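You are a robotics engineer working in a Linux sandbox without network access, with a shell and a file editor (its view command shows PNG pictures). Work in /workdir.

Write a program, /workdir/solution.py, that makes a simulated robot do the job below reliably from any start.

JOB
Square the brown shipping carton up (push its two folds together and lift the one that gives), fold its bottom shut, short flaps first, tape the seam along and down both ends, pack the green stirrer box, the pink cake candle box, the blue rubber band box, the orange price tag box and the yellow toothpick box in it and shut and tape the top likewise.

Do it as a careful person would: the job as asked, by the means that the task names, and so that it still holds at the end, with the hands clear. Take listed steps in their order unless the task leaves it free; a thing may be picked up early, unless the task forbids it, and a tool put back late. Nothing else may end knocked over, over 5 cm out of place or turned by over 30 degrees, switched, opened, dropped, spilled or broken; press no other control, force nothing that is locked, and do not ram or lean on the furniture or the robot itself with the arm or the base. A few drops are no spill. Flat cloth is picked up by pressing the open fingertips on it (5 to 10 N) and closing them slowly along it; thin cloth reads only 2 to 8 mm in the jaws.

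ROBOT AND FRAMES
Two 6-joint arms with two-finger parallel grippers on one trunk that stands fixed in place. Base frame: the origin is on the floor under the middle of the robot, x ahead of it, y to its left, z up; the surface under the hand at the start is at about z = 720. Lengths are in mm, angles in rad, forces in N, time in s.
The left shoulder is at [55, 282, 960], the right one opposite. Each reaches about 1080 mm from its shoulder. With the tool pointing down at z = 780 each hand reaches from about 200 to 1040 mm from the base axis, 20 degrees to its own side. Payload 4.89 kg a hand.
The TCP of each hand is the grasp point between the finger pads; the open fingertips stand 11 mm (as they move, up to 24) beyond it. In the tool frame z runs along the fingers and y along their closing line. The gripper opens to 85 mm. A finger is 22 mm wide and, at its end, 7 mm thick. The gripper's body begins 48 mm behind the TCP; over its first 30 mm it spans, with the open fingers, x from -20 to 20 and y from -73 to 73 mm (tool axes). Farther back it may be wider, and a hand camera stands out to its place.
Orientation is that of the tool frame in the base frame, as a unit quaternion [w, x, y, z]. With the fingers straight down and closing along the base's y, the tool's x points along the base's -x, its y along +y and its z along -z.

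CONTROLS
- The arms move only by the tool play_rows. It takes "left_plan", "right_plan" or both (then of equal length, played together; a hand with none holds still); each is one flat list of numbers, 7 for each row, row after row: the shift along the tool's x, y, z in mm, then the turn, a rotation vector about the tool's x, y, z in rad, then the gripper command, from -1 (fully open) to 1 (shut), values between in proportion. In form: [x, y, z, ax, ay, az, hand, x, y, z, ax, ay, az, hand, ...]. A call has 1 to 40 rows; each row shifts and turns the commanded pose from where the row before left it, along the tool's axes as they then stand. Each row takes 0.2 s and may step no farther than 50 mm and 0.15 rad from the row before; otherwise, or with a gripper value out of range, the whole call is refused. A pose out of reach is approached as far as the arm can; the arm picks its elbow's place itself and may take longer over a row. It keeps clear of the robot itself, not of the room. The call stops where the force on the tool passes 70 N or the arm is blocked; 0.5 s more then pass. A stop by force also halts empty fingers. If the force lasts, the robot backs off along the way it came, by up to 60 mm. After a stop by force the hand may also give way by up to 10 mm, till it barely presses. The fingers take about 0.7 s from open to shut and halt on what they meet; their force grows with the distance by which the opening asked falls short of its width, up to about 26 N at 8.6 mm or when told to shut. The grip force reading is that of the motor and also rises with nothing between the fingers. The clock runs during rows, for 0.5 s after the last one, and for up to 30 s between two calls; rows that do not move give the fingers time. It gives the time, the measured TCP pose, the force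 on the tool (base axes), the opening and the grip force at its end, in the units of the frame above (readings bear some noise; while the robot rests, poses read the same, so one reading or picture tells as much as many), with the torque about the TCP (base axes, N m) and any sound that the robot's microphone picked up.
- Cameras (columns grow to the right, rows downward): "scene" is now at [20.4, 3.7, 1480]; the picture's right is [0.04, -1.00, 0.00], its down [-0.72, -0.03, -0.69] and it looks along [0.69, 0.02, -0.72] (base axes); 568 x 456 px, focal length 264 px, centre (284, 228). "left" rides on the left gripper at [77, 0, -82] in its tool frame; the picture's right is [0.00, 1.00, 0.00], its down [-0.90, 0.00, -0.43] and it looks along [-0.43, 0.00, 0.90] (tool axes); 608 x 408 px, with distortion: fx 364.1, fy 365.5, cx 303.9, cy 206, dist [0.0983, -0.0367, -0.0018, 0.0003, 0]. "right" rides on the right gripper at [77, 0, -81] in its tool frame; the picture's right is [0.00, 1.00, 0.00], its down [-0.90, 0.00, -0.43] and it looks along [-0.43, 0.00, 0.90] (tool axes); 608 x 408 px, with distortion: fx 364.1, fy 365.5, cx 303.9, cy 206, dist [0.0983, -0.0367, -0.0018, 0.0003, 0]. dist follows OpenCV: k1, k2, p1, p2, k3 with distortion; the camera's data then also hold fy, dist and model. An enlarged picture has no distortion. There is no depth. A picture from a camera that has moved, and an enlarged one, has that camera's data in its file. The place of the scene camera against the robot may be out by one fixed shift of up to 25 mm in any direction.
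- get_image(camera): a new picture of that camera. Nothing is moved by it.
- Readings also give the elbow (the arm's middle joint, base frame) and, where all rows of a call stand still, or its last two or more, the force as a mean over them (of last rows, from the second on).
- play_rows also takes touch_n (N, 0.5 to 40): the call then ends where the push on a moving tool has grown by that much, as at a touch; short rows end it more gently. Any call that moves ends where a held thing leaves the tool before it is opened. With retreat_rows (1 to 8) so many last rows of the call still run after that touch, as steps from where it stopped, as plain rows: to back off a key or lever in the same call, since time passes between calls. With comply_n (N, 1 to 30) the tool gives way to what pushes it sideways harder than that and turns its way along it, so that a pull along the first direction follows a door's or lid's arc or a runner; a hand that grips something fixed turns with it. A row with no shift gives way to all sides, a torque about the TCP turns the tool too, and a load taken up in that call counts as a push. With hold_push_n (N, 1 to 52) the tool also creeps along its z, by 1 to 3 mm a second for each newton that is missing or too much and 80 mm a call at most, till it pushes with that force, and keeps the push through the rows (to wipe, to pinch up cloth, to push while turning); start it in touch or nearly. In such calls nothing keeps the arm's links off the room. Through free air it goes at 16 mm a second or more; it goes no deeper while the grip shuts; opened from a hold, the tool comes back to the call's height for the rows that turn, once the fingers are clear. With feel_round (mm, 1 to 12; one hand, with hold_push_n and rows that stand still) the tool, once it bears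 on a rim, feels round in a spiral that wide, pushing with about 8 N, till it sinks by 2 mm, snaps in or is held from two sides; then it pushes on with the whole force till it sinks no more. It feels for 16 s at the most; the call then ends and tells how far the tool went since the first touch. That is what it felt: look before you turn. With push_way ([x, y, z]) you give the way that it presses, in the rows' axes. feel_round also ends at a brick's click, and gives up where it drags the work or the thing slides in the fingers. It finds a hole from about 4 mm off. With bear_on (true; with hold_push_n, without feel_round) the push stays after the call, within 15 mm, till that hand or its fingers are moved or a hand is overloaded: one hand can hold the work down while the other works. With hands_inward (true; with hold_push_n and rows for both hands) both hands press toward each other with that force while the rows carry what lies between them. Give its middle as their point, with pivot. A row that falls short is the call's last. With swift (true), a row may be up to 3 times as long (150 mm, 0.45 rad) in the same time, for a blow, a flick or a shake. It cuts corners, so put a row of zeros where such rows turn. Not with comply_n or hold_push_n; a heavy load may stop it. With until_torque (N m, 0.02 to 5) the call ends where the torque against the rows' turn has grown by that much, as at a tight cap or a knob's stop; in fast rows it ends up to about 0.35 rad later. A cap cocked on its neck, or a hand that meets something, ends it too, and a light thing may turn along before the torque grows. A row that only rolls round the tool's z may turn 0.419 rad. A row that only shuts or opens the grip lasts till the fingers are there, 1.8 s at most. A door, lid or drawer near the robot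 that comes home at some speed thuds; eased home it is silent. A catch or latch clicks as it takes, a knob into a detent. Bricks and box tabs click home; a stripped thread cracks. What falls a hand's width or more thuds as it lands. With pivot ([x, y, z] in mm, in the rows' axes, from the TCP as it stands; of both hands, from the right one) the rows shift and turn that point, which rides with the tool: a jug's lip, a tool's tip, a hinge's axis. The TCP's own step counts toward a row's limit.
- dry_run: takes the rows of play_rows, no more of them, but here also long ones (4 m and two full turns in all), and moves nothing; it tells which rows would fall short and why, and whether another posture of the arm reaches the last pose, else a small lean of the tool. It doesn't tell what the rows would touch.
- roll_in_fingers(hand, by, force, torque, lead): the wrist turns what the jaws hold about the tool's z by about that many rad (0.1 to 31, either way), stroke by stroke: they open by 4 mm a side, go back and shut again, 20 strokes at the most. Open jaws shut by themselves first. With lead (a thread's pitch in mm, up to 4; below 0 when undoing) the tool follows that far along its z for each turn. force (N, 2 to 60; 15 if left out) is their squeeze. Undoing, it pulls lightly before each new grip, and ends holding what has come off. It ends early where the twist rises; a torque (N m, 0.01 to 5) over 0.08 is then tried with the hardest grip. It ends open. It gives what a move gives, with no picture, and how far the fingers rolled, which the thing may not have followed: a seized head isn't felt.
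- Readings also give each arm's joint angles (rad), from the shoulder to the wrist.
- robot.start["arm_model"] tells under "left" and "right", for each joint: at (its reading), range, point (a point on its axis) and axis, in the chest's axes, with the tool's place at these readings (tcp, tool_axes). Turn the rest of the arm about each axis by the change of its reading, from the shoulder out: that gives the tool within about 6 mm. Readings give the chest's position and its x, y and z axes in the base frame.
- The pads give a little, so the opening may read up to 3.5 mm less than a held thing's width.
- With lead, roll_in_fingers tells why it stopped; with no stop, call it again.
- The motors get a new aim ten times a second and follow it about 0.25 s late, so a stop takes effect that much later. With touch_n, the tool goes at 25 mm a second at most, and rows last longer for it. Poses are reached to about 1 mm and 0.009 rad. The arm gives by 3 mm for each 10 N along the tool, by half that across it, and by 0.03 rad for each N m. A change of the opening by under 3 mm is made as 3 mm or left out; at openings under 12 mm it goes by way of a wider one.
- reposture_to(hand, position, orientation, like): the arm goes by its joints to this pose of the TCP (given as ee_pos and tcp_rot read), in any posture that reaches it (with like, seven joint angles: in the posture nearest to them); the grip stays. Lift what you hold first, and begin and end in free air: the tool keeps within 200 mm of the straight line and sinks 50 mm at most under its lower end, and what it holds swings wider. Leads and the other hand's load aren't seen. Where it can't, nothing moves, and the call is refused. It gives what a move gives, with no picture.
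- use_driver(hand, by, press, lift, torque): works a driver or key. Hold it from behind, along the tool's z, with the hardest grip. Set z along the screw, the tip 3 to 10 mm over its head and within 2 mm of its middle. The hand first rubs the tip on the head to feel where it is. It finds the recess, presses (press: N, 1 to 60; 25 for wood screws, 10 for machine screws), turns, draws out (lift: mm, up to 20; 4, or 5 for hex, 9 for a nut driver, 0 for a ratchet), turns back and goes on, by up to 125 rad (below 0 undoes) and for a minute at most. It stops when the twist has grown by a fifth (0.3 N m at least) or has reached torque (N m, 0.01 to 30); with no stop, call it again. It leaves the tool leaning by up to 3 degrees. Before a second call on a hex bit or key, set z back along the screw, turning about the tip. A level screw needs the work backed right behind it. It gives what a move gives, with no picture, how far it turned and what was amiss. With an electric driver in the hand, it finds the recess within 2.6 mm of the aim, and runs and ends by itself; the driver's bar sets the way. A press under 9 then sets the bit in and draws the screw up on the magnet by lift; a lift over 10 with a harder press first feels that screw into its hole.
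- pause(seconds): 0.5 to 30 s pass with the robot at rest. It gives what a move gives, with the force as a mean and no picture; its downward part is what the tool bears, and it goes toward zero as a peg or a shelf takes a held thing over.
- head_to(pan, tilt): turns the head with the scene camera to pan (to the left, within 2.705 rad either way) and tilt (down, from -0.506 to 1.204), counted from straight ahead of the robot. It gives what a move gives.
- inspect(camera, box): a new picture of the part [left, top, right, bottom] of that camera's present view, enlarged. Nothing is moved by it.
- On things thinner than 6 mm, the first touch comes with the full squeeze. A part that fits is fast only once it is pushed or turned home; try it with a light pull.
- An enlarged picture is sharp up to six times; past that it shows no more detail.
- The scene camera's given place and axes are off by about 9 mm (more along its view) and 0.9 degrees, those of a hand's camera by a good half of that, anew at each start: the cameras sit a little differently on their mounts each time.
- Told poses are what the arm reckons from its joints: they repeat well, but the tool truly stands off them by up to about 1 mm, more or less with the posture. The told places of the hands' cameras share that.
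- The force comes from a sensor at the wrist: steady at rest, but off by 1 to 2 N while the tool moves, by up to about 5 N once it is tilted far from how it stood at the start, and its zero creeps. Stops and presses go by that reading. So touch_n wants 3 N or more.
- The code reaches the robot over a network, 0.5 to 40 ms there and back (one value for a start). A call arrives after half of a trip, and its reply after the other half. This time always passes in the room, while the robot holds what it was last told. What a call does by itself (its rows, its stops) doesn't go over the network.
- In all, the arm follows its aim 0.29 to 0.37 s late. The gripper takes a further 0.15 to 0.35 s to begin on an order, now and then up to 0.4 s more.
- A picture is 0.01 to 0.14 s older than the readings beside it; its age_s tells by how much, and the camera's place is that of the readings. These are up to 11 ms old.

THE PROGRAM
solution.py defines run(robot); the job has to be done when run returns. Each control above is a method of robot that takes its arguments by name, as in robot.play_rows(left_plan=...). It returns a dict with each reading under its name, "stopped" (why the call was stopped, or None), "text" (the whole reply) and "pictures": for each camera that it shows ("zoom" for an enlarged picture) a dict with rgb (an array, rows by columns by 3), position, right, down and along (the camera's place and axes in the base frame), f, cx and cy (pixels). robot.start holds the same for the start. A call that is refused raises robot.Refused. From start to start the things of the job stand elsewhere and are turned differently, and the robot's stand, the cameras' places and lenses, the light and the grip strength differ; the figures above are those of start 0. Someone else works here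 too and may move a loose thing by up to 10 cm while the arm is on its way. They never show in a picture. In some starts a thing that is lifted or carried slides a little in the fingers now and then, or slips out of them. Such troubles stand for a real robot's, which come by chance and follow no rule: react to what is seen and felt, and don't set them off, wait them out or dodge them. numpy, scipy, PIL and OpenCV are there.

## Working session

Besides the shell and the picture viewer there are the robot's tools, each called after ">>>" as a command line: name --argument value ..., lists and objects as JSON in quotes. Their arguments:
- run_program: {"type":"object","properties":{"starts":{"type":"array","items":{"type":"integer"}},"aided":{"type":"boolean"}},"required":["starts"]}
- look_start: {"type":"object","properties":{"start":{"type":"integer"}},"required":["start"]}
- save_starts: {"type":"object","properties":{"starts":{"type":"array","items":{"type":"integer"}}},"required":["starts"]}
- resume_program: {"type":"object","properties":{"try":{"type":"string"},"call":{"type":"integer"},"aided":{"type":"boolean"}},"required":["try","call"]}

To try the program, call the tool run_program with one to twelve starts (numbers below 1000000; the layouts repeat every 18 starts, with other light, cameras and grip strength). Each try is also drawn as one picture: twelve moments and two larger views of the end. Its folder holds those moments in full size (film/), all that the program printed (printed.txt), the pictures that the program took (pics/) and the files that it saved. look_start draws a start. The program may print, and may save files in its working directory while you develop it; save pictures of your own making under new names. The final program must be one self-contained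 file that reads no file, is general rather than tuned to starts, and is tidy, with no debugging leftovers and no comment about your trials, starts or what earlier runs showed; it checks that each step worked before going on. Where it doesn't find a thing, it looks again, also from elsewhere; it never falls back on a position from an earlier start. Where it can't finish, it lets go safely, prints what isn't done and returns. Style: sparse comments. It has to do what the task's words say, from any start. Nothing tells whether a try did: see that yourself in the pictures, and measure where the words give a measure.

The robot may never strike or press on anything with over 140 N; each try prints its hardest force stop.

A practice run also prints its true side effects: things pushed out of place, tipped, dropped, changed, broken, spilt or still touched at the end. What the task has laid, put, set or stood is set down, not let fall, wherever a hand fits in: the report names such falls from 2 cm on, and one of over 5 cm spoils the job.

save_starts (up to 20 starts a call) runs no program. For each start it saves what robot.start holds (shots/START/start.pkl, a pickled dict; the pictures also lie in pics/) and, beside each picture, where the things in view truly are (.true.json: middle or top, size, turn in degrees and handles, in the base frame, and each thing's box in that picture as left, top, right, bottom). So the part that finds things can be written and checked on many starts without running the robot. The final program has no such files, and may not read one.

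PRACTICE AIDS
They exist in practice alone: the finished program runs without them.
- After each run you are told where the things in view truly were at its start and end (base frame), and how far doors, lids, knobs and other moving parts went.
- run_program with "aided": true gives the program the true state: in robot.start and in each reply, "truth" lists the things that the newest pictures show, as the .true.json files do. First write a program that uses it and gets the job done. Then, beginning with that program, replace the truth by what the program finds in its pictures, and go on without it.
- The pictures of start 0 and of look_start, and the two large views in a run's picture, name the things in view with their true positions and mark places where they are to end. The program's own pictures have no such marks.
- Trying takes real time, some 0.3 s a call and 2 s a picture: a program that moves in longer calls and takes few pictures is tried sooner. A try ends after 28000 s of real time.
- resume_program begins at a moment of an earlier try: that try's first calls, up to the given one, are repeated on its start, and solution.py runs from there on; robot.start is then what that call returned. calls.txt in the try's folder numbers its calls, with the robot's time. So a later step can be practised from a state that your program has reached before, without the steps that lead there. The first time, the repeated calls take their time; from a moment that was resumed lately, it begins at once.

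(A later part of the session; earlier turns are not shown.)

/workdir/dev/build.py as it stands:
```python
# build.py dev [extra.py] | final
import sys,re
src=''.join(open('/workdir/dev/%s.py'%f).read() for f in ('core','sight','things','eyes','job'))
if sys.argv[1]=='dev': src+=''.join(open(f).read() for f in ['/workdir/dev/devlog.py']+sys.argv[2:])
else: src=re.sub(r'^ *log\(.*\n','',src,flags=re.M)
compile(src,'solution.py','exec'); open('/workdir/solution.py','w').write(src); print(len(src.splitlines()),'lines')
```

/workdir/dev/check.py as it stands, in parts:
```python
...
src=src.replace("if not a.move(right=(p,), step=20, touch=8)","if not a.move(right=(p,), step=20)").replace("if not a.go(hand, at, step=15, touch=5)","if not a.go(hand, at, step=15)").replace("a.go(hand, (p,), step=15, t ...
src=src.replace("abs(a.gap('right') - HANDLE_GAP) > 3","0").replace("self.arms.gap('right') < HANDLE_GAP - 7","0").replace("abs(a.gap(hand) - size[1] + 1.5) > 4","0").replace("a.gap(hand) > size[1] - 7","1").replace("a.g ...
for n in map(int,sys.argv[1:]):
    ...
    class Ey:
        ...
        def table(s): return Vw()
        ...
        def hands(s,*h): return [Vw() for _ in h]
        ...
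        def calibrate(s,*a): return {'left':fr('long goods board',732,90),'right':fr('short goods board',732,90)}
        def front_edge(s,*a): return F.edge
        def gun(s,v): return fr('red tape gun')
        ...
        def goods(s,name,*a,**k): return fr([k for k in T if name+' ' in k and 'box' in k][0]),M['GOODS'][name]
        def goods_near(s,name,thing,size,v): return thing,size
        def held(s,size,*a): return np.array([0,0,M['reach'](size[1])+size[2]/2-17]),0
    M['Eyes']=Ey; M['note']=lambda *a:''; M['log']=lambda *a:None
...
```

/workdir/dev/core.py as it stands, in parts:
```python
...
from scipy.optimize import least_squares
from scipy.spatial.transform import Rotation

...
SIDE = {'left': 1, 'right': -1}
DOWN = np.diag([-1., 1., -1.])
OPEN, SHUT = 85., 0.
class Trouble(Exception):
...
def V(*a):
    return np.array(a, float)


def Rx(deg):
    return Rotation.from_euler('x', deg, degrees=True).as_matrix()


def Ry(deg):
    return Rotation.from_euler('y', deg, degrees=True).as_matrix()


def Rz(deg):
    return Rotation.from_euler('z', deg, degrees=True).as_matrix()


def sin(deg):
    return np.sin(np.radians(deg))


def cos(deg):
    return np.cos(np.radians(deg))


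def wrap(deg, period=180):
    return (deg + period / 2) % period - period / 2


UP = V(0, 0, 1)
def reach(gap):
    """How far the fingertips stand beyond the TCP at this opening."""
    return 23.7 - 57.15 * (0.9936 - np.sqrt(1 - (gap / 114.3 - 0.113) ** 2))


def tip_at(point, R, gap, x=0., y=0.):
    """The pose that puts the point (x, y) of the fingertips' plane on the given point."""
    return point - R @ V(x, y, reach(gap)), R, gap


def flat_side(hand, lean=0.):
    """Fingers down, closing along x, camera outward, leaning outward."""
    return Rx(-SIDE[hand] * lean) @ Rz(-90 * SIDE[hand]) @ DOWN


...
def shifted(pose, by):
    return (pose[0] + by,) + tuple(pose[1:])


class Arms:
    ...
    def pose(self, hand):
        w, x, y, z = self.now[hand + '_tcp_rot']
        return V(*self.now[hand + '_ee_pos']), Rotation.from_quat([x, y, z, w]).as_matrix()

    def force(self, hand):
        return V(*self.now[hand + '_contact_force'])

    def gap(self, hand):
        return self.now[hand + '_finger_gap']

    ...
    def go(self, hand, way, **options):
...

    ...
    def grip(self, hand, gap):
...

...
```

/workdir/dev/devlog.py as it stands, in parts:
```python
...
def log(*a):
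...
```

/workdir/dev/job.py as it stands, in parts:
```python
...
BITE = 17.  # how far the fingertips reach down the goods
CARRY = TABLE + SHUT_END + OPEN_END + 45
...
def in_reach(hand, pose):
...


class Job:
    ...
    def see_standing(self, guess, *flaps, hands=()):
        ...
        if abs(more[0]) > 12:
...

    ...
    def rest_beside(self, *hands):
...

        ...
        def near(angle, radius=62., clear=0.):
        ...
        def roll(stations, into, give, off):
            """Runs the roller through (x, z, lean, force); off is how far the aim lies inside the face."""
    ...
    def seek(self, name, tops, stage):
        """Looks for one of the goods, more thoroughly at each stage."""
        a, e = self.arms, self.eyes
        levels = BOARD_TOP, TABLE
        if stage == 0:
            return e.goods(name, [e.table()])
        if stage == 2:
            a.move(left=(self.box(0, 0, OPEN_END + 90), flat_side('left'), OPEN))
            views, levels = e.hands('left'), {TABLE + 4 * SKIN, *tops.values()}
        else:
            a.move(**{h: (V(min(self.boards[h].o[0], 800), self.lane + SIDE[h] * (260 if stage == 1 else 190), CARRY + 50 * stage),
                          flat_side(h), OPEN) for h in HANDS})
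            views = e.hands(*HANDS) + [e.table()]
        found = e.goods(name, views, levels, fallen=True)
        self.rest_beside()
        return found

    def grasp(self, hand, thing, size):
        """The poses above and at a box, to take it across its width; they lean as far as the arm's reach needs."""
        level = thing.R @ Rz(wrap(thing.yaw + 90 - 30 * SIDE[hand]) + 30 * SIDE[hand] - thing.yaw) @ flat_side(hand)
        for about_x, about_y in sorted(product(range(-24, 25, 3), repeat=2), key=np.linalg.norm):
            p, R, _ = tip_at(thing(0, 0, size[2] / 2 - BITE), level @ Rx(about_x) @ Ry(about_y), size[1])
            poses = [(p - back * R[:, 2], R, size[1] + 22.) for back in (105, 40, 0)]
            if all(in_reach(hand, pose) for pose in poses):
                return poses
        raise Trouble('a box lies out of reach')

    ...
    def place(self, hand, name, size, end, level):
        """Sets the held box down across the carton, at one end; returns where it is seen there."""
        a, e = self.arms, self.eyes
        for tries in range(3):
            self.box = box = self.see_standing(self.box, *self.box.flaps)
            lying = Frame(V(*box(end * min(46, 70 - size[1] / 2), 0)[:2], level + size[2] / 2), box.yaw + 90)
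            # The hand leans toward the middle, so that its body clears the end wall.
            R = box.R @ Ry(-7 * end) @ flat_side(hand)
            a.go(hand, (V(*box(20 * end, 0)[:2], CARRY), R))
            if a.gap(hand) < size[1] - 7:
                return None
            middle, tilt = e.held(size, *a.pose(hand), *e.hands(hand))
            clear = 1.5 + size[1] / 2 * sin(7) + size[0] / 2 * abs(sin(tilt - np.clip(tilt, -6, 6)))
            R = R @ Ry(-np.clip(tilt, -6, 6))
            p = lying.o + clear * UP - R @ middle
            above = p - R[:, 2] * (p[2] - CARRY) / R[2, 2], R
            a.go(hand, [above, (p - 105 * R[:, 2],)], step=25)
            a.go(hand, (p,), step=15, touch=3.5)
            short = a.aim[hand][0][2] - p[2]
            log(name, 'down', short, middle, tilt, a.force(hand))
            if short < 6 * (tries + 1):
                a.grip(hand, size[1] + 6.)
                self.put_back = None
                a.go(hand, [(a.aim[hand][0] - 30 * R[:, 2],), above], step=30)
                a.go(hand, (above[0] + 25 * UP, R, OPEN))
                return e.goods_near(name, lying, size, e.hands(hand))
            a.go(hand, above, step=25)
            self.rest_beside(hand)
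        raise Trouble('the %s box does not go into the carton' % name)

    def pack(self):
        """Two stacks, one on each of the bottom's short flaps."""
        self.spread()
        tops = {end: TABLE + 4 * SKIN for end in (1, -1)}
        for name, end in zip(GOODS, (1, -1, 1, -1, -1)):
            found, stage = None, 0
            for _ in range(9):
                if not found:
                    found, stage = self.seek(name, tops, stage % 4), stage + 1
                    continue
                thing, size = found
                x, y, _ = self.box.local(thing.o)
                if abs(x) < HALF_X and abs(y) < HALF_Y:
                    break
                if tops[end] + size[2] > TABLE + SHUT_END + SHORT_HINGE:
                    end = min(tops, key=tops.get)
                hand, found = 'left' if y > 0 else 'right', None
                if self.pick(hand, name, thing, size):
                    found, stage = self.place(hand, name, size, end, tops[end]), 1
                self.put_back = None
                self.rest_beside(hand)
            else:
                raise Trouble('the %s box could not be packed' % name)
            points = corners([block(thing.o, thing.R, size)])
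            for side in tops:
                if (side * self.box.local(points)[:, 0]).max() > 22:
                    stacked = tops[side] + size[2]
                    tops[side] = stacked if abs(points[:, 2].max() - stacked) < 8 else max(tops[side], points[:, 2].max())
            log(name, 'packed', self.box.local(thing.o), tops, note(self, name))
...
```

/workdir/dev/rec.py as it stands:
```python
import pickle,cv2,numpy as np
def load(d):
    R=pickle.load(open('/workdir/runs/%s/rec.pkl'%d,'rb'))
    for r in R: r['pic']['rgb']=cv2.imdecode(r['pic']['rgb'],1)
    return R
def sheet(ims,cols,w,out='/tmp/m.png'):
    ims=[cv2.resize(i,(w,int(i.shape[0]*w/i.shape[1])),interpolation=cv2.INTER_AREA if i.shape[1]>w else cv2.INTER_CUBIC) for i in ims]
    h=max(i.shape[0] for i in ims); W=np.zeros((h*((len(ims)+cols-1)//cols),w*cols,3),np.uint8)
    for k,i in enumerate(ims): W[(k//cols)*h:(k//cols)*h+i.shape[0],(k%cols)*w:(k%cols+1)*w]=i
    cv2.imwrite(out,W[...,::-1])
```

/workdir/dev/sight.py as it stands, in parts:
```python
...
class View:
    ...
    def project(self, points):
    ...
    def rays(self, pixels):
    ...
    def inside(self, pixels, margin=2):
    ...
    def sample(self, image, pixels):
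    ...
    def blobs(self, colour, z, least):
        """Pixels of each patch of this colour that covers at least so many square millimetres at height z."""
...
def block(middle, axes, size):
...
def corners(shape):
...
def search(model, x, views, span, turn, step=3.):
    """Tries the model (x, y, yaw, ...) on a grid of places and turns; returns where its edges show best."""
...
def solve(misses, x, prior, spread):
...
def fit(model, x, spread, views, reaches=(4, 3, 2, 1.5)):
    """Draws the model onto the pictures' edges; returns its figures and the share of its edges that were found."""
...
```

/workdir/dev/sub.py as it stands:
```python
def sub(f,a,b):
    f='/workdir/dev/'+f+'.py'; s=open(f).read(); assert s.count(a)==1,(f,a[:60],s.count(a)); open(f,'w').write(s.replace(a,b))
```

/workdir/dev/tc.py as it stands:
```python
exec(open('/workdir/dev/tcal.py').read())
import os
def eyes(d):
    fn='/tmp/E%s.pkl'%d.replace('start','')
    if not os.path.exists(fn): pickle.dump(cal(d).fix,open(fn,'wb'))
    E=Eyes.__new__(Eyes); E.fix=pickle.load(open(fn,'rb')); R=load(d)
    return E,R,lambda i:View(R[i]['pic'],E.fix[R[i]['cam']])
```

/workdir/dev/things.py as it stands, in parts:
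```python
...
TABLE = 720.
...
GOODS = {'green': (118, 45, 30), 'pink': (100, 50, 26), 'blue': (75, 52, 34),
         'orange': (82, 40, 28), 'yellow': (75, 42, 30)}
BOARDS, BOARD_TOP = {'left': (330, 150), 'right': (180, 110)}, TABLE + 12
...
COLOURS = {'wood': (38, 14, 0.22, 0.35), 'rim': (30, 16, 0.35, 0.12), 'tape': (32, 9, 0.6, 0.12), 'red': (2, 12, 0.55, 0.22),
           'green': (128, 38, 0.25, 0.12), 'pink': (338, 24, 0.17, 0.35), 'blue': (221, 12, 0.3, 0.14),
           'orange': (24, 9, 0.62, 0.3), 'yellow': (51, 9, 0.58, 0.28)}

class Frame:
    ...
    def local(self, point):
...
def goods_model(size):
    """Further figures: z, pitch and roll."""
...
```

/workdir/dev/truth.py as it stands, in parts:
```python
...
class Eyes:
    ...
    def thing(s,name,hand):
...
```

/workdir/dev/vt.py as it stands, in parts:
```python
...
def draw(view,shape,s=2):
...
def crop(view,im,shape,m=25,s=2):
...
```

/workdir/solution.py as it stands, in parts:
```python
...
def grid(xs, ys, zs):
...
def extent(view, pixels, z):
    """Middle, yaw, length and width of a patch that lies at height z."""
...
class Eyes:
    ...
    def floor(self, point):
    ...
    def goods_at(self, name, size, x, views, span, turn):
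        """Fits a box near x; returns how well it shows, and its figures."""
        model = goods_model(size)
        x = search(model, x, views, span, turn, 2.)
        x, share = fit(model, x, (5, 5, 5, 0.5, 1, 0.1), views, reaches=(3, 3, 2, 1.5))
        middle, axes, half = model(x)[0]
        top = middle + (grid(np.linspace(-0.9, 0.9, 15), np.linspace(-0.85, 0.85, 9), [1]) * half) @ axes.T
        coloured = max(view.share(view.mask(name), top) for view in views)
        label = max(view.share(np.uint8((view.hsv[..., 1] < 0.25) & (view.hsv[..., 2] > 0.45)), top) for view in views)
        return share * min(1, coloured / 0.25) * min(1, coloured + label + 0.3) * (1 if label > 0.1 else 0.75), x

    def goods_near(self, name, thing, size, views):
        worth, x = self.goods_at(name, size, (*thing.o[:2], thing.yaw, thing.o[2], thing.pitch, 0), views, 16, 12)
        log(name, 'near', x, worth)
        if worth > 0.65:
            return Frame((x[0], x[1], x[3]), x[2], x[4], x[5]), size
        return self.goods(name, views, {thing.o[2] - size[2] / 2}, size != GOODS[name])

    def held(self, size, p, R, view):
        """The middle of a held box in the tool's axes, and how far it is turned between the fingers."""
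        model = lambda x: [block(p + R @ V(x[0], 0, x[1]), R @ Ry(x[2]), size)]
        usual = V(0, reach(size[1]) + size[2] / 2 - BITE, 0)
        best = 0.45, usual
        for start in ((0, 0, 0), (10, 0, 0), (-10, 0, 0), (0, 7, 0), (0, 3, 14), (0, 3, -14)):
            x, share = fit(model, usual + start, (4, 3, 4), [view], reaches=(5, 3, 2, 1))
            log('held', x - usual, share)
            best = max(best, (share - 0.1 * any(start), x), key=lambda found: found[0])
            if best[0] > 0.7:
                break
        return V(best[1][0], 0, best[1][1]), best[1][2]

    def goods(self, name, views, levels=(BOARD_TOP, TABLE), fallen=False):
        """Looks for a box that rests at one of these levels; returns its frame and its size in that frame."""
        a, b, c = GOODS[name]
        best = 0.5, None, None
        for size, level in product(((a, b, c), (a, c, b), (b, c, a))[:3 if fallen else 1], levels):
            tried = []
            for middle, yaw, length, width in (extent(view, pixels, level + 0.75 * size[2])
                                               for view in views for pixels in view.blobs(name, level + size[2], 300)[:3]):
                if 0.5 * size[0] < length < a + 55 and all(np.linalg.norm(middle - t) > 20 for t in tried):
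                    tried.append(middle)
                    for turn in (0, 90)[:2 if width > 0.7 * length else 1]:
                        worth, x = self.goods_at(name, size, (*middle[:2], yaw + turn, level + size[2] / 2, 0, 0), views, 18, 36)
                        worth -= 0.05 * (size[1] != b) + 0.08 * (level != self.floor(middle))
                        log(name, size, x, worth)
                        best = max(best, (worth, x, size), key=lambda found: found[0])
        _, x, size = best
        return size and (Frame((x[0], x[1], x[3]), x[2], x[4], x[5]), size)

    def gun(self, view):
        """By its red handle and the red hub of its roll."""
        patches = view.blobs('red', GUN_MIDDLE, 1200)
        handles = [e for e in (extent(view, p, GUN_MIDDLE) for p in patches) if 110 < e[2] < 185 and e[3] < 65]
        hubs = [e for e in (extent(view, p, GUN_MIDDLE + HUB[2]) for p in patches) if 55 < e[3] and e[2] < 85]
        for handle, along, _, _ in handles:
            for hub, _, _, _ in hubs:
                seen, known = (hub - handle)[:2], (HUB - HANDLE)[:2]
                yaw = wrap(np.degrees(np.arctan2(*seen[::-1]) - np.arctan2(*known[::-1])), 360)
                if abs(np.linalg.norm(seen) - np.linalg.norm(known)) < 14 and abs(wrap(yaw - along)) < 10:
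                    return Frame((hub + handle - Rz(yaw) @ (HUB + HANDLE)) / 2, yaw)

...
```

View /tmp/m.png

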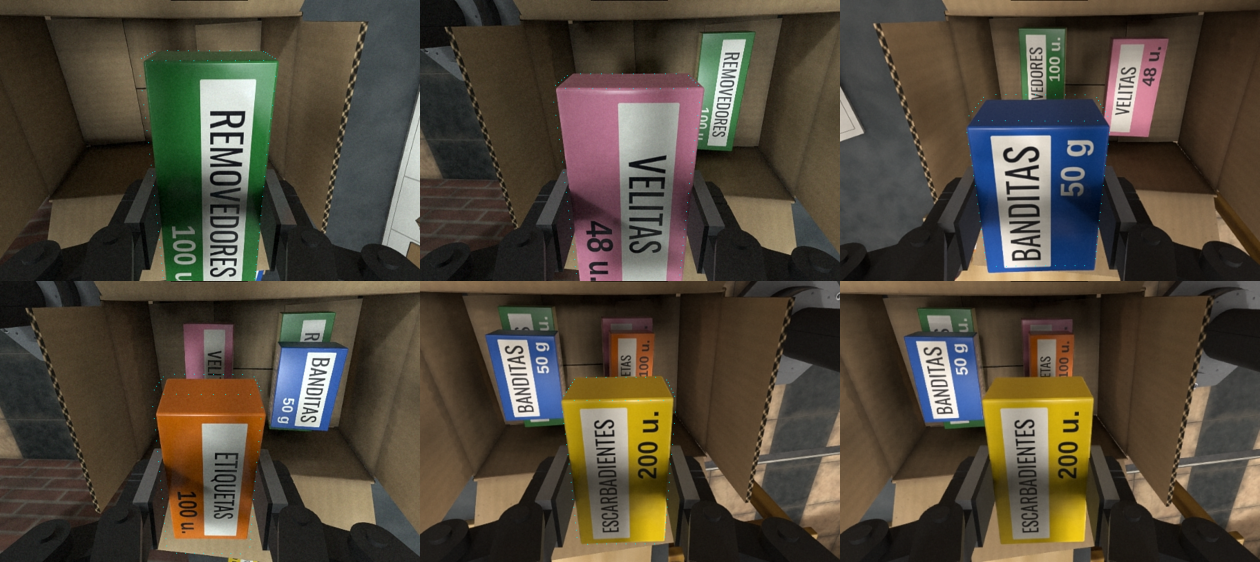

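```bash
cd /workdir; python3 - <<'E'
exec(open('/workdir/dev/sub.py').read())
s=open('/workdir/dev/eyes.py').read()
a=s.index("    def held(self"); b=s.index("    def goods(self")
new='''    def held(self, name, size, hand):
        """The middle of a held box in the tool's axes, and how far it is turned between the fingers."""
        view, = self.hands(hand)
        p, R = self.arms.pose(hand)
        usual = V(0, 0, reach(size[1]) + size[2] / 2 - BITE, 0)
        mask = cv2.morphologyEx(view.mask(name), cv2.MORPH_OPEN, np.ones((5, 5), np.uint8))
        patches = cv2.findContours(mask, cv2.RETR_EXTERNAL, cv2.CHAIN_APPROX_NONE)[0]
        hull = cv2.convexHull(max(patches, key=len))[:, 0] if patches else np.zeros((1, 2))
        rim = np.vstack([np.linspace(a, b, int(np.linalg.norm(b - a) / 8) + 1, False) for a, b in zip(hull, np.roll(hull, 1, 0))])
        rim = rim[view.inside(rim, 4)]
        if len(rim) < 30:
            return usual[:3], 0.
        rim = view.rays(rim) @ view.axes

        def misses(x):
            points = (corners([block(p + R @ x[:3], R @ Ry(x[3]), size)]) - view.eye) @ view.axes
            return (rim @ ConvexHull(points[:, :2] / points[:, 2:]).equations.T).max(1) * view.focal[0] / 3

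        x = solve(misses, usual, usual, V(4, 1, 3, 3))
        log('held', x - usual, np.median(abs(misses(x))), np.mean(abs(misses(x)) < 1))
        return (x[:3] * V(1, 0, 1), x[3]) if np.mean(abs(misses(x)) < 1) > 0.7 else (usual[:3], 0.)

'''
open('/workdir/dev/eyes.py','w').write(s[:a]+new+s[b:])
sub('core',"from scipy.spatial.transform","from scipy.spatial import ConvexHull\nfrom scipy.spatial.transform")
sub('job',"e.held(size, *a.pose(hand), *e.hands(hand))","e.held(name, size, hand)")
E
cat > /tmp/t.py <<'E'
exec(open('/workdir/dev/tc.py').read())
class A: pass
for s in (1,3,9,4,12):
    E,R,VW=eyes('028_start%d'%s); print('==',s)
    for i,r in enumerate(R):
        if 'place' in r['tag'] and r['cam']!='scene':
            p,Q=r['poses'][r['cam']]; t=[t for t in r['truth'] if 'box' in t['name'] and np.linalg.norm(t['centre']-p)<50]
            if not t: continue
            n=t[0]['name'].split()[0]; size=GOODS[n]; usual=V(0,0,reach(size[1])+size[2]/2-BITE)
            E.arms=A(); E.arms.pose=lambda h:(p,Q); E.hands=lambda h:[VW(i)]
            print('%7s'%n,(V(*t[0]['centre'])-p)@Q-usual,t[0]['tilt'],end=''); E.held(n,size,r['cam'])
E
python3 /tmp/t.py
```

```text
== 1
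  green [-0.5 -0.2  1.6] 6    held [-1.   1.   3.3  1.6] 0.32 0.78
   pink [ 0.8  0.3 -1.1] 7    held [ 4.1  0.8 17.  35.3] 1.25 0.42
   blue [-2.   0.2  1.2] 7    held [-2.9  0.  -0.2 -0.3] 0.16 1.00
 orange [-2.3 -0.2  4.9] 13    held [ 3.6  1.1 18.7 44.3] 0.68 0.64
 yellow [-0.8  0.3  3.1] 7    held [-7.2 -0.3  4.1  2.4] 1.28 0.48
 yellow [-0.5 -0.2  2.9] 6    held [-0.6 -0.2 14.  45.1] 1.00 0.52
 yellow [-0.9 -0.4  3.4] 6    held [-0.7  0.1 14.3 46.4] 0.61 0.65
== 3
  green [-1.   0.4 -0.9] 7    held [-2.6  0.6  1.   2.7] 0.42 0.81
   pink [-2.3  0.2 -0.7] 7    held [ 6.3  0.4 22.7 44.3] 0.81 0.56
   blue [1.  0.4 0.1] 7    held [-3.8 -0.4 -2.   1.8] 0.17 1.00
 orange [-2.1  0.1 -5. ] 15    held [ 1.9  0.7 13.1 41. ] 0.73 0.65
 yellow [ 1.7 -0.4  1.2] 7    held [-2.8 -0.1 -0.6  2.1] 0.10 1.00
== 9
  green [1.1 0.1 1.4] 7    held [ 0.9 -3.9 42.9 35.8] 1.55 0.42
   pink [ 1.5  0.1 -0.4] 7    held [ 8.6 -0.7 22.4 44.4] 0.89 0.52
   blue [-2.1 -0.   0.8] 7    held [-0.9  1.8  0.6  0.1] 0.17 1.00
   blue [-2.4  0.3  1.1] 7    held [-1.   1.5  0.8  0.1] 0.14 1.00
 orange [-2.1  0.5  1.3] 7    held [ 3.8 -0.6 19.2 45.7] 0.55 0.74
 yellow [0.7 0.4 2.3] 7    held [ 5.4  1.5 13.9 37.4] 0.61 0.61
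 yellow [ 1.1 -0.3  2.8] 7    held [ 5.   1.6 13.  35.2] 0.84 0.63
== 4
  green [0.6 0.1 2.9] 8    held [-4.8  0.2  6.1  1.2] 0.56 0.66
== 12
  green [-5.6  0.5 -0.9] 7    held [-5.8  0.9  7.2 12.2] 0.87 0.54
  green [-5.7  0.2 -0.5] 7    held [-6.   0.5  7.3 12.2] 0.82 0.55
```

```bash
cd /workdir; cat > /tmp/t2.py <<'E'
exec(open('/workdir/dev/tc.py').read())
ims=[]
for s in (1,9):
    E,R,VW=eyes('028_start%d'%s); seen=set()
    for i,r in enumerate(R):
        if 'place' in r['tag'] and r['cam']!='scene':
            p,Q=r['poses'][r['cam']]; t=[t for t in r['truth'] if 'box' in t['name'] and np.linalg.norm(t['centre']-p)<50]
            if not t: continue
            n=t[0]['name'].split()[0]
            if n in seen: continue
            seen.add(n); v=VW(i); m=v.mask(n); im=v.picture['rgb'].copy(); im[m>0]=(0,255,255); ims.append(im[60:,130:480])
sheet(ims,5,200)
E
python3 /tmp/t2.py
```

```text
(no output)
```

View /tmp/m.png

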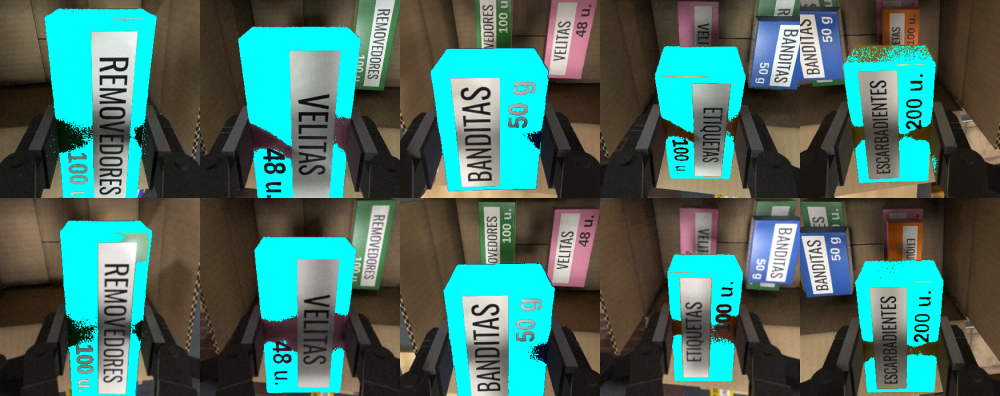

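```bash
cd /workdir; python3 - <<'E'
exec(open('/workdir/dev/sub.py').read())
sub('eyes',"""        mask = cv2.morphologyEx(view.mask(name), cv2.MORPH_OPEN, np.ones((5, 5), np.uint8))
        patches = cv2.findContours(mask, cv2.RETR_EXTERNAL, cv2.CHAIN_APPROX_NONE)[0]
        hull = cv2.convexHull(max(patches, key=len))[:, 0] if patches else np.zeros((1, 2))
""","""        mask = cv2.medianBlur(view.mask(name), 7)
        patches = [c for c in cv2.findContours(mask, cv2.RETR_EXTERNAL, cv2.CHAIN_APPROX_NONE)[0]
                   if cv2.contourArea(c) > 500 and abs(c[..., 0].mean() - view.centre[0]) < 90]
        hull = cv2.convexHull(np.vstack(patches))[:, 0] if patches else np.zeros((1, 2))
""")
sub('things',"'pink': (338, 24, 0.17, 0.35)","'pink': (338, 24, 0.17, 0.2)")
sub('things',"'yellow': (51, 9, 0.58, 0.28)","'yellow': (50, 11, 0.6, 0.18)")
E
python3 /tmp/t.py
```

```text
== 1
  green [-0.5 -0.2  1.6] 6    held [-0.7  1.   1.2 -0.3] 0.12 1.00
   pink [ 0.8  0.3 -1.1] 7    held [-0.   1.2 -0.7 -0.7] 0.15 1.00
   blue [-2.   0.2  1.2] 7    held [-2.9  0.1 -0.3 -0. ] 0.15 1.00
 orange [-2.3 -0.2  4.9] 13    held [-3.4  1.2  5.4 10.2] 0.10 1.00
 yellow [-0.8  0.3  3.1] 7    held [-0.3  0.   1.1 -0.2] 0.32 0.95
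 yellow [-0.5 -0.2  2.9] 6    held [-0.5  0.   1.4 -0.5] 0.27 0.98
 yellow [-0.9 -0.4  3.4] 6    held [-0.5  0.2  1.4 -1.1] 0.19 0.99
== 3
  green [-1.   0.4 -0.9] 7    held [-2.3  0.6 -0.9  0.8] 0.30 1.00
   pink [-2.3  0.2 -0.7] 7    held [-2.3 -0.7 -3.9 -1.6] 0.39 0.72
   blue [1.  0.4 0.1] 7    held [-3.8 -0.4 -1.9  1.9] 0.19 1.00
 orange [-2.1  0.1 -5. ] 15    held [-4.4  1.2 -2.6  2.1] 0.19 0.88
 yellow [ 1.7 -0.4  1.2] 7    held [-2.1 -0.2 -1.5  2. ] 0.13 1.00
== 9
  green [1.1 0.1 1.4] 7    held [-1.   0.   1.9 -0.4] 0.22 1.00
   pink [ 1.5  0.1 -0.4] 7    held [-0.1 -0.5 -0.5 -0.7] 0.17 1.00
   blue [-2.1 -0.   0.8] 7    held [-1.   1.8  0.6  0.2] 0.18 1.00
   blue [-2.4  0.3  1.1] 7    held [-1.1  1.5  0.8  0.3] 0.16 1.00
 orange [-2.1  0.5  1.3] 7    held [-4.  -0.4  2.3  1. ] 0.11 1.00
 yellow [0.7 0.4 2.3] 7    held [2.1 1.6 2.1 0.2] 0.19 1.00
 yellow [ 1.1 -0.3  2.8] 7    held [2.3 1.7 1.6 0.6] 0.16 1.00
== 4
  green [0.6 0.1 2.9] 8    held [-3.5  0.3  1.9 -4.7] 0.31 0.84
== 12
  green [-5.6  0.5 -0.9] 7    held [-4.4  1.2 -4.5 -1.5] 0.20 0.73
  green [-5.7  0.2 -0.5] 7    held [-4.7  0.9 -4.3 -1. ] 0.21 0.73
```

```bash
cd /workdir; cat > /tmp/t.py <<'E'
exec(open('/workdir/dev/vt.py').read())
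for n in range(18):
    T={}
    for f in glob.glob('/workdir/shots/%d/pics/*.true.json'%n):
        for t in json.load(open(f))['things']: T[t['name']]=t
    B={k.split()[0]:Frame(t['centre'],t['yaw']) for k,t in T.items() if 'box' in k}
    pts={k:B[k].o+grid(np.linspace(-.5,.5,60)*GOODS[k][0],np.linspace(-.5,.5,30)*GOODS[k][1],[0])@B[k].R.T for k in B}
    lb=T.get('long goods board'); ball=T.get('rubber ball',{}).get('centre') or (lb and Frame(lb['centre'],lb['yaw']+90)(125,0)) 
    if ball is not None: pts['ring']=V(*ball)+np.array([[33*cos(t),33*sin(t),0] for t in range(0,360,5)])
    out=[]
    for k in GOODS:
        del pts[k]; c=[]
        for off in (0,-20,20):
            best=(99,'')
            for j,P in pts.items():
                L=B[k].local(P); m=abs(L[:,0]-off)<13
                if m.any(): best=min(best,(abs(L[m,1]).min()-GOODS[k][1]/2,j))
            c.append(best)
        if c[0][0]<30: out.append('%s: %s %d (%d %d)'%(k,c[0][1],c[0][0],c[1][0],c[2][0]))
    print(n,out)
E
python3 /tmp/t.py
```

```text
0 ['orange: ring 29 (30 32)']
1 []
2 ['orange: ring 2 (2 11)']
3 []
4 []
5 ['orange: ring 29 (30 32)']
6 []
7 []
8 []
9 []
10 ['orange: ring 29 (30 32)']
11 []
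12 ['pink: orange 22 (42 23)']
13 []
14 ['orange: ring 29 (30 32)']
15 ['orange: ring 29 (29 32)']
16 ['orange: ring 29 (30 31)']
17 ['orange: ring 29 (30 32)']
```

```bash
cd /workdir; grep -vE "^[0-9]+ (board|calibrated|  roll|opened|over|(green|pink|blue|orange|yellow) \()" runs/028_start4/log.txt | tail -22 | cut -c1-150; tail -8 runs/028_start4/calls.txt | cut -c1-200; grep -E "near|gap|down|packed" runs/028_start3/log.txt runs/028_start9/log.txt -h | grep -v roll | cut -c1-120
```

```text
374 pink near [826.4 119.1 -88.6 743.7   2.8   0.1] 0.68
378 pink gap 72.3 [826.4 119.1 743.7] -88.6
419 pink near [795.6 119.  -89.4 746.4   2.1  -3.5] 0.72
425 pink gap 50.2 [795.6 119.  746.4] -89.4
427 carton [ 784.9 -119.1   -4.3    1.1  -46.5  -50.4] 0.63
ck (most recent call last):
  File "solution.py", line 1316, in run
    step()
    ~~~~^^
  File "solution.py", line 1284, in pack
    found, stage = self.place(hand, name, size, end, tops[end]), 1
                   ~~~~~~~~~~^^^^^^^^^^^^^^^^^^^^^^^^^^^^^^^^^^
  File "solution.py", line 1244, in place
    a.go(hand, (V(*box(20 * end, 0)[:2], CARRY), R))
    ~~~~^^^^^^^^^^^^^^^^^^^^^^^^^^^^^^^^^^^^^^^^^^^^
  File "solution.py", line 157, in go
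    return self.move(**{hand: way}, **options)
           ~~~~~~~~~^^^^^^^^^^^^^^^^^^^^^^^^^^
  File "solution.py", line 153, in move
    raise Trouble('the %s hand fell short of its aim' % hand)
<run_path>.Trouble: the left hand fell short of its aim

273 429.7 s play_rows
274 429.8 s inspect
275 431.2 s play_rows
276 432.0 s play_rows
277 434.2 s play_rows
278 438.9 s play_rows
279 440.1 s play_rows
280 441.3 s play_rows
136 near [ 0.1 -0.2  4.6] [-0.4  0.   3.8] | w [690 -56 841] y-1; lbf 92; rbf 86; bw 93
248 gun down [ 0.8 -0.4  1.5]
302 green near [616.8 224.9  84.1 746.6   0.4  -0.1] 0.98
309 green gap 44.5 [616.8 224.9 746.6] 84.1
321 green down 0.00 [-1.7  0.  20.2] 1.2 [ 0.1  0.  -0.2]
328 green near [732.1 -52.9  89.1 740.2   0.6  -0. ] 0.69
330 green packed [ 46.7   2.1 -32.6] {1: 757.0, -1: 727.0} | w [686 -55 772] y-2; green  [732, -53, 742] y-91 t0; ftf -4
335 pink near [701.9 219.6  90.2 744.6   0.4  -0. ] 0.94
341 pink gap 49.1 [701.9 219.6 744.6] 90.2
354 pink down 0.00 [-3.7  0.  19.3] 0.29 [-0.2  0.5  0.5]
360 pink near [639.2 -51.7  89.6 735.4   5.2   0. ] 1.00
362 pink packed [-47.    1.  -37.4] {1: 757.0, -1: 753.0} | w [686 -55 772] y-2; pink c [640, -50, 740] y-91 t0; ftf -48
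368 blue near [ 711.  -305.9  -86.7  748.7    0.2    0. ] 0.99
374 blue gap 51.1 [ 711.  -305.9  748.7] -86.7
387 blue down 0.00 [-1.5  0.  21.7] 0.51 [-0.8 -0.2 -0.5]
392 blue near [730.1 -57.   88.4 774.    0.4  -0. ] 0.99
395 blue packed [43.8 -1.9  1.2] {1: 791.0, -1: 753.0} | w [686 -55 772] y-2; blue r [731, -58, 774] y-92 t0; ftf -48; b
405 orange near [810.  297.5 -55.7 738.1 -10.8  -0.1] 0.71
411 orange gap 41.9 [810.  297.5 738.1] -55.7
425 orange down 0.00 [-3.8  0.  15.3] -0.20 [0.2 0.4 1.3]
431 orange near [639.7 -49.8  87.6 767.1  -0.1   0. ] 0.44
471 orange near [1008.5 -341.4   74.8  732.6    5.6    3. ] 0.25
492 orange packed [-47.4   0.1  -9.2] {1: 791.0, -1: 781.0} | w [686 -55 772] y-2; orange [640, -50, 767] y-92 t0; btf -
497 yellow near [ 621.1 -313.9  -80.6  746.9    0.1    0.1] 0.99
503 yellow gap 41.2 [ 621.1 -313.9  746.9] -80.6
516 yellow down 0.00 [-0.9  0.  22.9] 0.87 [ 0.3 -0.7 -0.2]
522 yellow near [637.5 -54.1  88.9 795.9  -0.2   0. ] 0.86
524 yellow packed [-48.9  -1.5  23.1] {1: 791.0, -1: 811.0} | w [686 -55 772] y-2; yellow [638, -56, 796] y-91 t0; btf -
554 near [ 0.6 -0.6  3.2] [-0.4 -0.5  3.2] | w [686 -54 772] y-2; rtf 90; ftf -12; ltf 87; btf -11; bw 93; fbf 90; rbf 9
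665 gun down [ 0.9 -1.2 -0.5]
120 near [ 0.6 -0.7  3.7] [-0.8  1.2  3.2] | w [757 -56 841] y-3; lbf 92; rbf 87; bw 93
234 gun down [-0.  -0.2 -1.5]
291 green near [714.2 223.6 -96.8 747.4   0.8   0.7] 0.66
297 green gap 44.5 [714.2 223.6 747.4] -96.8
310 green down 0.00 [ 0.6  0.  20.5] 0.79 [-1.3  0.2 -0.7]
316 green near [801.6 -63.4  85.4 735.7   4.3  -1.7] 0.67
318 green packed [ 50.3  -3.  -37. ] {1: 757.0, -1: 727.0} | w [748 -58 772] y-2; green  [799, -60, 742] y-93 t0; ftf -4
324 pink near [811.2 220.8 -86.8 744.4   0.4   0.1] 0.77
330 pink gap 49.3 [811.2 220.8 744.4] -86.8
343 pink down 0.00 [ 1.2  0.  16.9] 0.58 [-0.2 -0.5 -0.2]
348 pink near [706.3 -58.   86.2 735.1   5.4   0. ] 1.00
351 pink packed [-46.9  -2.9 -37.6] {1: 757.0, -1: 753.0} | w [748 -58 772] y-2; pink c [706, -55, 740] y-94 t0; ftf -48
359 blue near [ 819.8 -308.4   -9.4  748.1    7.8   -0.2] 0.49
365 blue near [ 824.5 -320.4   81.9  748.9    0.1    0.1] 0.99
371 blue gap 51.5 [ 824.5 -320.4  748.9] 81.9
385 blue down 12.4 [5.1 0.  8.9] -2.9 [-1.1  0.1  1.1]
401 blue down 10.0 [ 4.3  0.  11. ] -2.6 [-1.  -0.5  1.6]
406 blue near [796.4 -55.1  86.2 772.3  -0.3  -0.1] 0.99
409 blue packed [43.1  4.9 -0.4] {1: 791.0, -1: 753.0} | w [748 -58 772] y-2; blue r [799, -54, 774] y-93 t0; ftf -48; b
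416 orange near [902.7 168.7  50.9 747.1   0.3  -0. ] 0.69
422 orange gap 39.7 [902.7 168.7 747.1] 50.9
435 orange down 0.00 [-3.7  0.  24. ] -0.49 [-0.7 -0.1  0.1]
441 orange near [707.1 -56.9  86.4 762.8   7.7   0. ] 0.80
443 orange packed [-46.5  -1.8 -10. ] {1: 791.0, -1: 781.0} | w [748 -58 772] y-2; orange [707, -53, 767] y87 t0; btf -4
448 yellow near [ 734.5 -313.    88.1  747.6    0.     0. ] 0.84
454 yellow gap 41.6 [ 734.5 -313.   747.6] 88.1
466 yellow down 11.3 [8.6 0.  9.4] 1.2 [0.  1.1 1. ]
480 yellow down 5.9 [ 7.7  0.  12.1] 14.3 [-0.5  0.6  1.3]
486 yellow near [703.3 -47.1  85.8 795.6  -0.6   0.1] 0.99
488 yellow packed [-50.9   7.9  22.8] {1: 791.0, -1: 811.0} | w [748 -58 772] y-2; yellow [706, -46, 796] y-94 t0; ftf -
519 near [0.3 0.5 2.6] [-0.4  0.8  4. ] | w [752 -57 772] y-3; rtf 92; ftf -10; ltf 87; btf -10; bw 93; fbf 90; rbf 90
638 gun down [ 0.6  0.2 -0.6]
```

```bash
cd /workdir; cat > /tmp/t.py <<'E'
exec(open('/workdir/dev/tc.py').read())
ims=[]
def goods_at(self, name, size, x, views, span, turn):
        model = goods_model(size)
        x = search(model, x, views, span, turn, 2.)
        x, share = fit(model, x, (5, 5, 5, 0.3, 0.5, 0.1), views, reaches=(3, 3, 2, 1.5))
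        middle, axes, half = model(x)[0]
        top = middle + (grid(np.linspace(-0.9, 0.9, 15), np.linspace(-0.85, 0.85, 9), [1]) * half) @ axes.T
        coloured = max(view.share(view.mask(name), top) for view in views)
        label = max(view.share(np.uint8((view.hsv[..., 1] < 0.25) & (view.hsv[..., 2] > 0.45)), top) for view in views)
        h=views[0].sample(views[0].hsv,views[0].project(top)[None])[0]; lo=h[h[:,1]<np.percentile(h[:,1],25)].mean(0); hi=h[h[:,1]>np.percentile(h[:,1],75)].mean(0)
        return x,'share %.2f col %.2f lab %.2f'%(share,coloured,label),lo*[1,100,100],hi*[1,100,100]
for s in (1,3,9,4,12):
    E,R,VW=eyes('028_start%d'%s); print('==',s)
    for i,r in enumerate(R):
        if 'place' in r['tag'] and r['cam']!='scene' and R[i+1]['tag'].startswith(('scene<note','note')) or (s,i) in(): 
            p,Q=r['poses'][r['cam']]; t=[t for t in r['truth']+R[i+1]['truth'] if 'box' in t['name'] and abs(t['centre'][1]+80)<90]
            done=globals().setdefault('D%d'%s,set()); t=[u for u in t if u['name'] not in done]
            if not t: continue
            t=max(t,key=lambda u:list(GOODS).index(u['name'].split()[0])); n=t['name'].split()[0]; done.add(t['name'])
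            x,*o=goods_at(E,n,GOODS[n],(*(V(*t['centre'][:2])+3),t['yaw'],t['centre'][2],0,0),[VW(i)],16,12); print('%7s'%n,x[[0,1,3]]-t['centre'],x[4:],*o)
            v=VW(i); sh=goods_model(GOODS[n])(x); ims.append(crop(v,draw(v,sh),sh,40))
sheet(ims[:12],6,170)
E
python3 /tmp/t.py
```

```text
== 1
  green [ 1.4 -0.8 -3.6] [-2.9  0.1] share 0.96 col 0.19 lab 0.76 [149.4   4.2  76.3] [132.3  32.5  46.4]
   pink [ 0.3 -0.2 -1.4] [-2.3 -0.1] share 1.00 col 0.55 lab 0.40 [120.8   3.2  63.2] [340.3  34.5  52.8]
   blue [-0.4 -1.2  1. ] [-0.6  0. ] share 1.00 col 0.48 lab 0.46 [67.   4.1 89.8] [221.3  55.6  61.4]
 orange [ 0.9 -0.5 -0. ] [0.1 0. ] share 1.00 col 0.29 lab 0.39 [109.5   3.7  64.2] [23.7 71.  56.1]
 yellow [-0.2  0.3 -0. ] [ 4.2 -0. ] share 1.00 col 0.51 lab 0.26 [38.6 14.5 61.3] [46.  83.2 59.8]
== 3
  green [ 0.1  0.6 -0.2] [-0.3  0. ] share 0.85 col 0.21 lab 0.78 [45.   6.1 79.4] [118.1  34.8  50.1]
   pink [-0.4 -1.1 -2.3] [-4.4 -0. ] share 0.96 col 0.55 lab 0.55 [46.4  6.4 71.5] [346.6  34.   60. ]
   blue [-0.7  1.1  1.4] [-0.7  0. ] share 0.99 col 0.51 lab 0.43 [71.   2.1 85.5] [220.   66.8  59.7]
 yellow [-0.2  2.4  0.3] [-0.1 -0.1] share 0.84 col 0.53 lab 0.36 [41.7  6.  82.5] [48. 80. 84.]
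== 9
  green [ 1.1 -2.7 -3.9] [-3.8  1.7] share 0.98 col 0.17 lab 0.83 [152.3   1.6  87.1] [125.8  29.   55.5]
   pink [-0.6 -2.3 -2.1] [-4.5 -0. ] share 1.00 col 0.60 lab 0.48 [77.9  3.5 72.3] [340.7  35.   68.1]
   blue [-1.4 -1.3 -0. ] [0.1 0. ] share 0.98 col 0.51 lab 0.43 [55.3  3.2 81.6] [220.2  63.5  59.4]
 orange [ 4.5 -1.4 -0.1] [0.1 0. ] share 0.84 col 0.13 lab 0.49 [31.1  4.3 75.7] [21.3 66.6 68.5]
 yellow [-1.1 -1.2  0.1] [ 0.7 -0.1] share 0.99 col 0.54 lab 0.33 [41.7  8.6 62.2] [48.5 84.2 70.1]
== 4
== 12
  green [ 0.4 -0.4 -0.4] [ 1.3 -0.1] share 0.82 col 0.39 lab 0.60 [136.8   2.5  90.8] [130.4  39.9  50.1]
```

```bash
cd /workdir; python3 - <<'E'
exec(open('/workdir/dev/sub.py').read())
sub('things',"'green': (128, 38, 0.25, 0.12)","'green': (128, 38, 0.19, 0.12)")
sub('things',"'orange': (24, 9, 0.62, 0.3)","'orange': (23, 8, 0.56, 0.25)")
sub('eyes',"(5, 5, 5, 0.5, 1, 0.1)","(5, 5, 5, 0.3, 0.7, 0.1)")
sub('eyes',"min(1, coloured / 0.25)","min(1, coloured / 0.16)")
s=open('/workdir/dev/eyes.py').read()
a=s.index("    def goods_near(self"); b=s.index("    def gun(self")
new='''    def goods_near(self, name, thing, size, view):
        worth, x = self.goods_at(name, size, (*thing.o[:2], thing.yaw, thing.o[2], thing.pitch, 0), [view], 16, 12)
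        log(name, 'near', x, worth)
        if worth > 0.65:
            return Frame((x[0], x[1], x[3]), x[2], x[4]), size
        return self.goods(name, [view], [thing.o[2] - size[2] / 2], size != GOODS[name])

    def goods(self, name, views, levels=(BOARD_TOP, TABLE), fallen=False, enough=0.55):
        """Looks for a box that rests at one of these levels; returns its frame and its size in that frame."""
        a, b, c = GOODS[name]
        best = enough, None, None
        for size, level in product(((a, b, c), (a, c, b), (b, c, a))[:3 if fallen else 1], levels):
            tried = []
            for middle, yaw, length, width in (extent(view, pixels, level + 0.75 * size[2])
                                               for view in views for pixels in view.blobs(name, level + size[2], 300)[:3]):
                if 0.5 * size[0] < length < a + 55 and all(np.linalg.norm(middle - t) > 20 for t in tried) and best[0] < 0.88:
                    tried.append(middle)
                    for turn in (0, 90)[:2 if width > 0.7 * length else 1]:
                        worth, x = self.goods_at(name, size, (*middle[:2], yaw + turn, level + size[2] / 2, 0, 0), views, 18, 36)
                        worth -= 0.05 * (size[1] != b) + 0.13 * (level in (TABLE, BOARD_TOP) and level != self.floor(middle))
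                        log(name, size, x, worth)
                        best = max(best, (worth, x, size), key=lambda found: found[0])
        _, x, size = best
        return size and (Frame((x[0], x[1], x[3]), x[2], x[4]), size)

    def room(self, thing, size, view):
        """Where along the box the fingers keep farthest off its neighbours."""
        taken = cv2.morphologyEx(np.max([view.mask(c) for c in (*GOODS, 'red')], 0), cv2.MORPH_CLOSE, np.ones((9, 9), np.uint8))
        beside, most = size[1] / 2 + np.arange(8, 25, 4), min(size[0] / 2 - 16, 68 - size[0] / 2)
        fingers = lambda x: thing.o + grid(x + np.arange(-14, 15, 4), np.r_[beside, -beside], [size[2] / 2 - 6]) @ thing.R.T
        return min(np.linspace(-most, most, 7), key=lambda x: view.share(taken, fingers(x)) + 0.001 * abs(x))

    def held(self, name, size, hand, usual):
        """Where a held box sits: its middle in the tool's axes, and how far it is turned between the fingers."""
        view, = self.hands(hand)
        p, R = self.arms.pose(hand)
        mask = cv2.medianBlur(view.mask(name), 7)
        patches = [c for c in cv2.findContours(mask, cv2.RETR_EXTERNAL, cv2.CHAIN_APPROX_NONE)[0]
                   if cv2.contourArea(c) > 500 and abs(c[..., 0].mean() - view.centre[0]) < 90]
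        hull = cv2.convexHull(np.vstack(patches))[:, 0] if patches else np.zeros((1, 2))
        rim = np.vstack([np.linspace(a, b, int(np.linalg.norm(b - a) / 8) + 1, False) for a, b in zip(hull, np.roll(hull, 1, 0))])
        rim = rim[view.inside(rim, 4)]
        if len(rim) < 30:
            return usual
        rim = view.rays(rim) @ view.axes

        def misses(x):
            points = (corners([block(p + R @ x[:3], R @ Ry(x[3]), size)]) - view.eye) @ view.axes
            return (rim @ ConvexHull(points[:, :2] / points[:, 2:]).equations.T).max(1) * view.focal[0] / 3

        x = solve(misses, usual, usual, V(4, 1, 3, 3))
        log('held', usual, x - usual, np.median(abs(misses(x))), np.mean(abs(misses(x)) < 1))
        return x * V(1, 0, 1, 1) if np.mean(abs(misses(x)) < 1) > 0.7 else usual

'''
open('/workdir/dev/eyes.py','w').write(s[:a]+new+s[b:])
s=open('/workdir/dev/job.py').read()
a=s.index("    def grasp(self"); b=s.index("    def pack(self")
new='''    def grasp(self, hand, thing, size, along=0.):
        """The poses above and at a box, to take it across its width; they lean as far as the arm's reach needs."""
        level = thing.R @ Rz(wrap(thing.yaw + 90 - 30 * SIDE[hand]) + 30 * SIDE[hand] - thing.yaw) @ flat_side(hand)
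        for about_x, about_y in sorted(product(range(-24, 25, 3), repeat=2), key=np.linalg.norm):
            p, R, _ = tip_at(thing(along, 0, size[2] / 2 - BITE), level @ Rx(about_x) @ Ry(about_y), size[1])
            poses = [(p - back * R[:, 2], R, size[1] + 15 + abs(about_x) / 3) for back in (105, 40, 0)]
            if all(in_reach(hand, pose) for pose in poses):
                return poses
        raise Trouble('a box lies out of reach')

    def pick(self, hand, name, thing, size):
        """Takes the box and lifts it; returns its size and its seat in the hand, or None."""
        a, e, seat = self.arms, self.eyes, None
        a.go(hand, (V(min(thing.o[0], 820), thing.o[1], CARRY), flat_side(hand)))
        for _ in range(3):
            a.go(hand, self.grasp(hand, thing, size)[0])
            view, = e.hands(hand)
            before, (thing, size) = thing, e.goods_near(name, thing, size, view) or (None, size)
            if not thing or thing.near(before, 14, 12):
                break
        if thing:
            above, close, at = self.grasp(hand, thing, size, e.room(thing, size, view))
            a.go(hand, close)
            if not a.go(hand, at, step=15, touch=5):
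                a.grip(hand, SHUT)
            log(name, 'gap', a.gap(hand), thing.o, thing.yaw)
            if abs(a.gap(hand) - size[1] + 1.5) < 4:
                x, _, z = thing.R[:, 0] @ at[1]
                seat = np.r_[(thing.o - at[0]) @ at[1] * V(1, 0, 1), np.degrees(np.arctan(-z / x))]
                self.put_back = lambda: self.set_down(hand, above[:2], at, size)
            else:
                a.grip(hand, at[2])
            a.go(hand, above[:2], step=30)
        a.go(hand, (V(min(a.aim[hand][0][0], 820), a.aim[hand][0][1], CARRY), flat_side(hand)))
        if seat is not None and a.gap(hand) > size[1] - 7:
            return size, seat

    def set_down(self, hand, above, at, size):
        a = self.arms
        a.go(hand, [(V(*a.aim[hand][0][:2], CARRY),), (V(*above[0][:2], CARRY),), above])
        a.go(hand, at[:2], step=10, touch=3)
        a.grip(hand, size[1] + 12.)
        a.go(hand, above)

    def place(self, hand, name, size, seat, end, level):
        """Sets the held box down across the carton, at one end; returns where it is seen there."""
        a, e = self.arms, self.eyes
        for tries in range(3):
            self.box = box = self.see_standing(self.box, *self.box.flaps)
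            over = V(*box(-25, 0)[:2], CARRY), box.R @ flat_side(hand)
            a.go(hand, over)
            if a.gap(hand) < size[1] - 7:
                return None
            seat = e.held(name, size, hand, seat)
            tilt, play = np.clip(seat[3], -6, 6), max(0, 62 - size[0] / 2)
            aside = np.clip(SIDE[hand] * seat[0], -play, play)
            lying = Frame(V(*box(end * min(46, 70 - size[1] / 2), aside)[:2], level + size[2] / 2), box.yaw + 90)
            # The hand leans toward the middle, so that its body clears the end wall.
            for lean in (7, 11, 15)[:2 + end]:
                R = box.R @ Ry(-lean * end) @ flat_side(hand) @ Ry(-tilt)
                p = lying.o + UP * (1.5 + size[1] / 2 * sin(lean) + size[0] / 2 * abs(sin(seat[3] - tilt))) - R @ seat[:3]
                if in_reach(hand, (p, R)):
                    break
            above = p - 105 * R[:, 2], R
            a.go(hand, above, step=25)
            a.go(hand, (p,), step=15, touch=3.5)
            short = a.aim[hand][0][2] - p[2]
            log(name, 'down', short, seat, lean, a.force(hand))
            if short < 10 + 4 * tries:
                a.grip(hand, size[1] + 6.)
                self.put_back = None
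                a.go(hand, [(a.aim[hand][0] - 30 * R[:, 2],), above, over], step=30)
                a.go(hand, shifted(over, 25 * UP) + (OPEN,))
                return e.goods_near(name, lying, size, *e.hands(hand))
            a.go(hand, [above, over], step=25)
            self.rest_beside(hand)
        raise Trouble('the %s box does not go into the carton' % name)

'''
open('/workdir/dev/job.py','w').write(s[:a]+new+s[b:])
sub('job',"""                hand, found = 'left' if y > 0 else 'right', None
                if self.pick(hand, name, thing, size):
                    found, stage = self.place(hand, name, size, end, tops[end]), 1
""","""                hand, found = 'left' if y > 0 else 'right', None
                held = self.pick(hand, name, thing, size)
                if held:
                    found, stage = self.place(hand, name, *held, end, tops[end]), 2
""")
sub('job',"return e.goods(name, [e.table()])","return e.goods(name, [e.table()], enough=0.7)")
sub('check',"def held(s,size,*a): return np.array([0,0,M['reach'](size[1])+size[2]/2-17]),0","def held(s,n,size,h,u): return u\n        def room(s,*a): return 0")
sub('check',"""replace("abs(a.gap(hand) - size[1] + 1.5) > 4","0")""","""replace("abs(a.gap(hand) - size[1] + 1.5) < 4","1")""")
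sub('check',"return F.edge","return F.edge+(15 if n in(4,12,8) else 0)")
E
python3 -c "
exec(open('/workdir/dev/vt.py').read())
print(flat_side('left')[:,0],flat_side('right')[:,0], Ry(-7)@DOWN[:,2])"
python3 dev/build.py dev; python3 dev/check.py 1 2 4 15
```

```text
[-0.  1.  0.] [-0. -1.  0.] [ 0.1  0.  -1. ]
1389 lines
== 1 edge 648 t 409: 
== 2 edge 549 t 409: take_gun:1056 wall r 125; draw_strip:1169 shelf r 8.66; put_gun:1086 wall r 125
== 4 edge 635 t 406: 
== 15 edge 548 t 405: draw_strip:1172 limit q3 r 0.143
```

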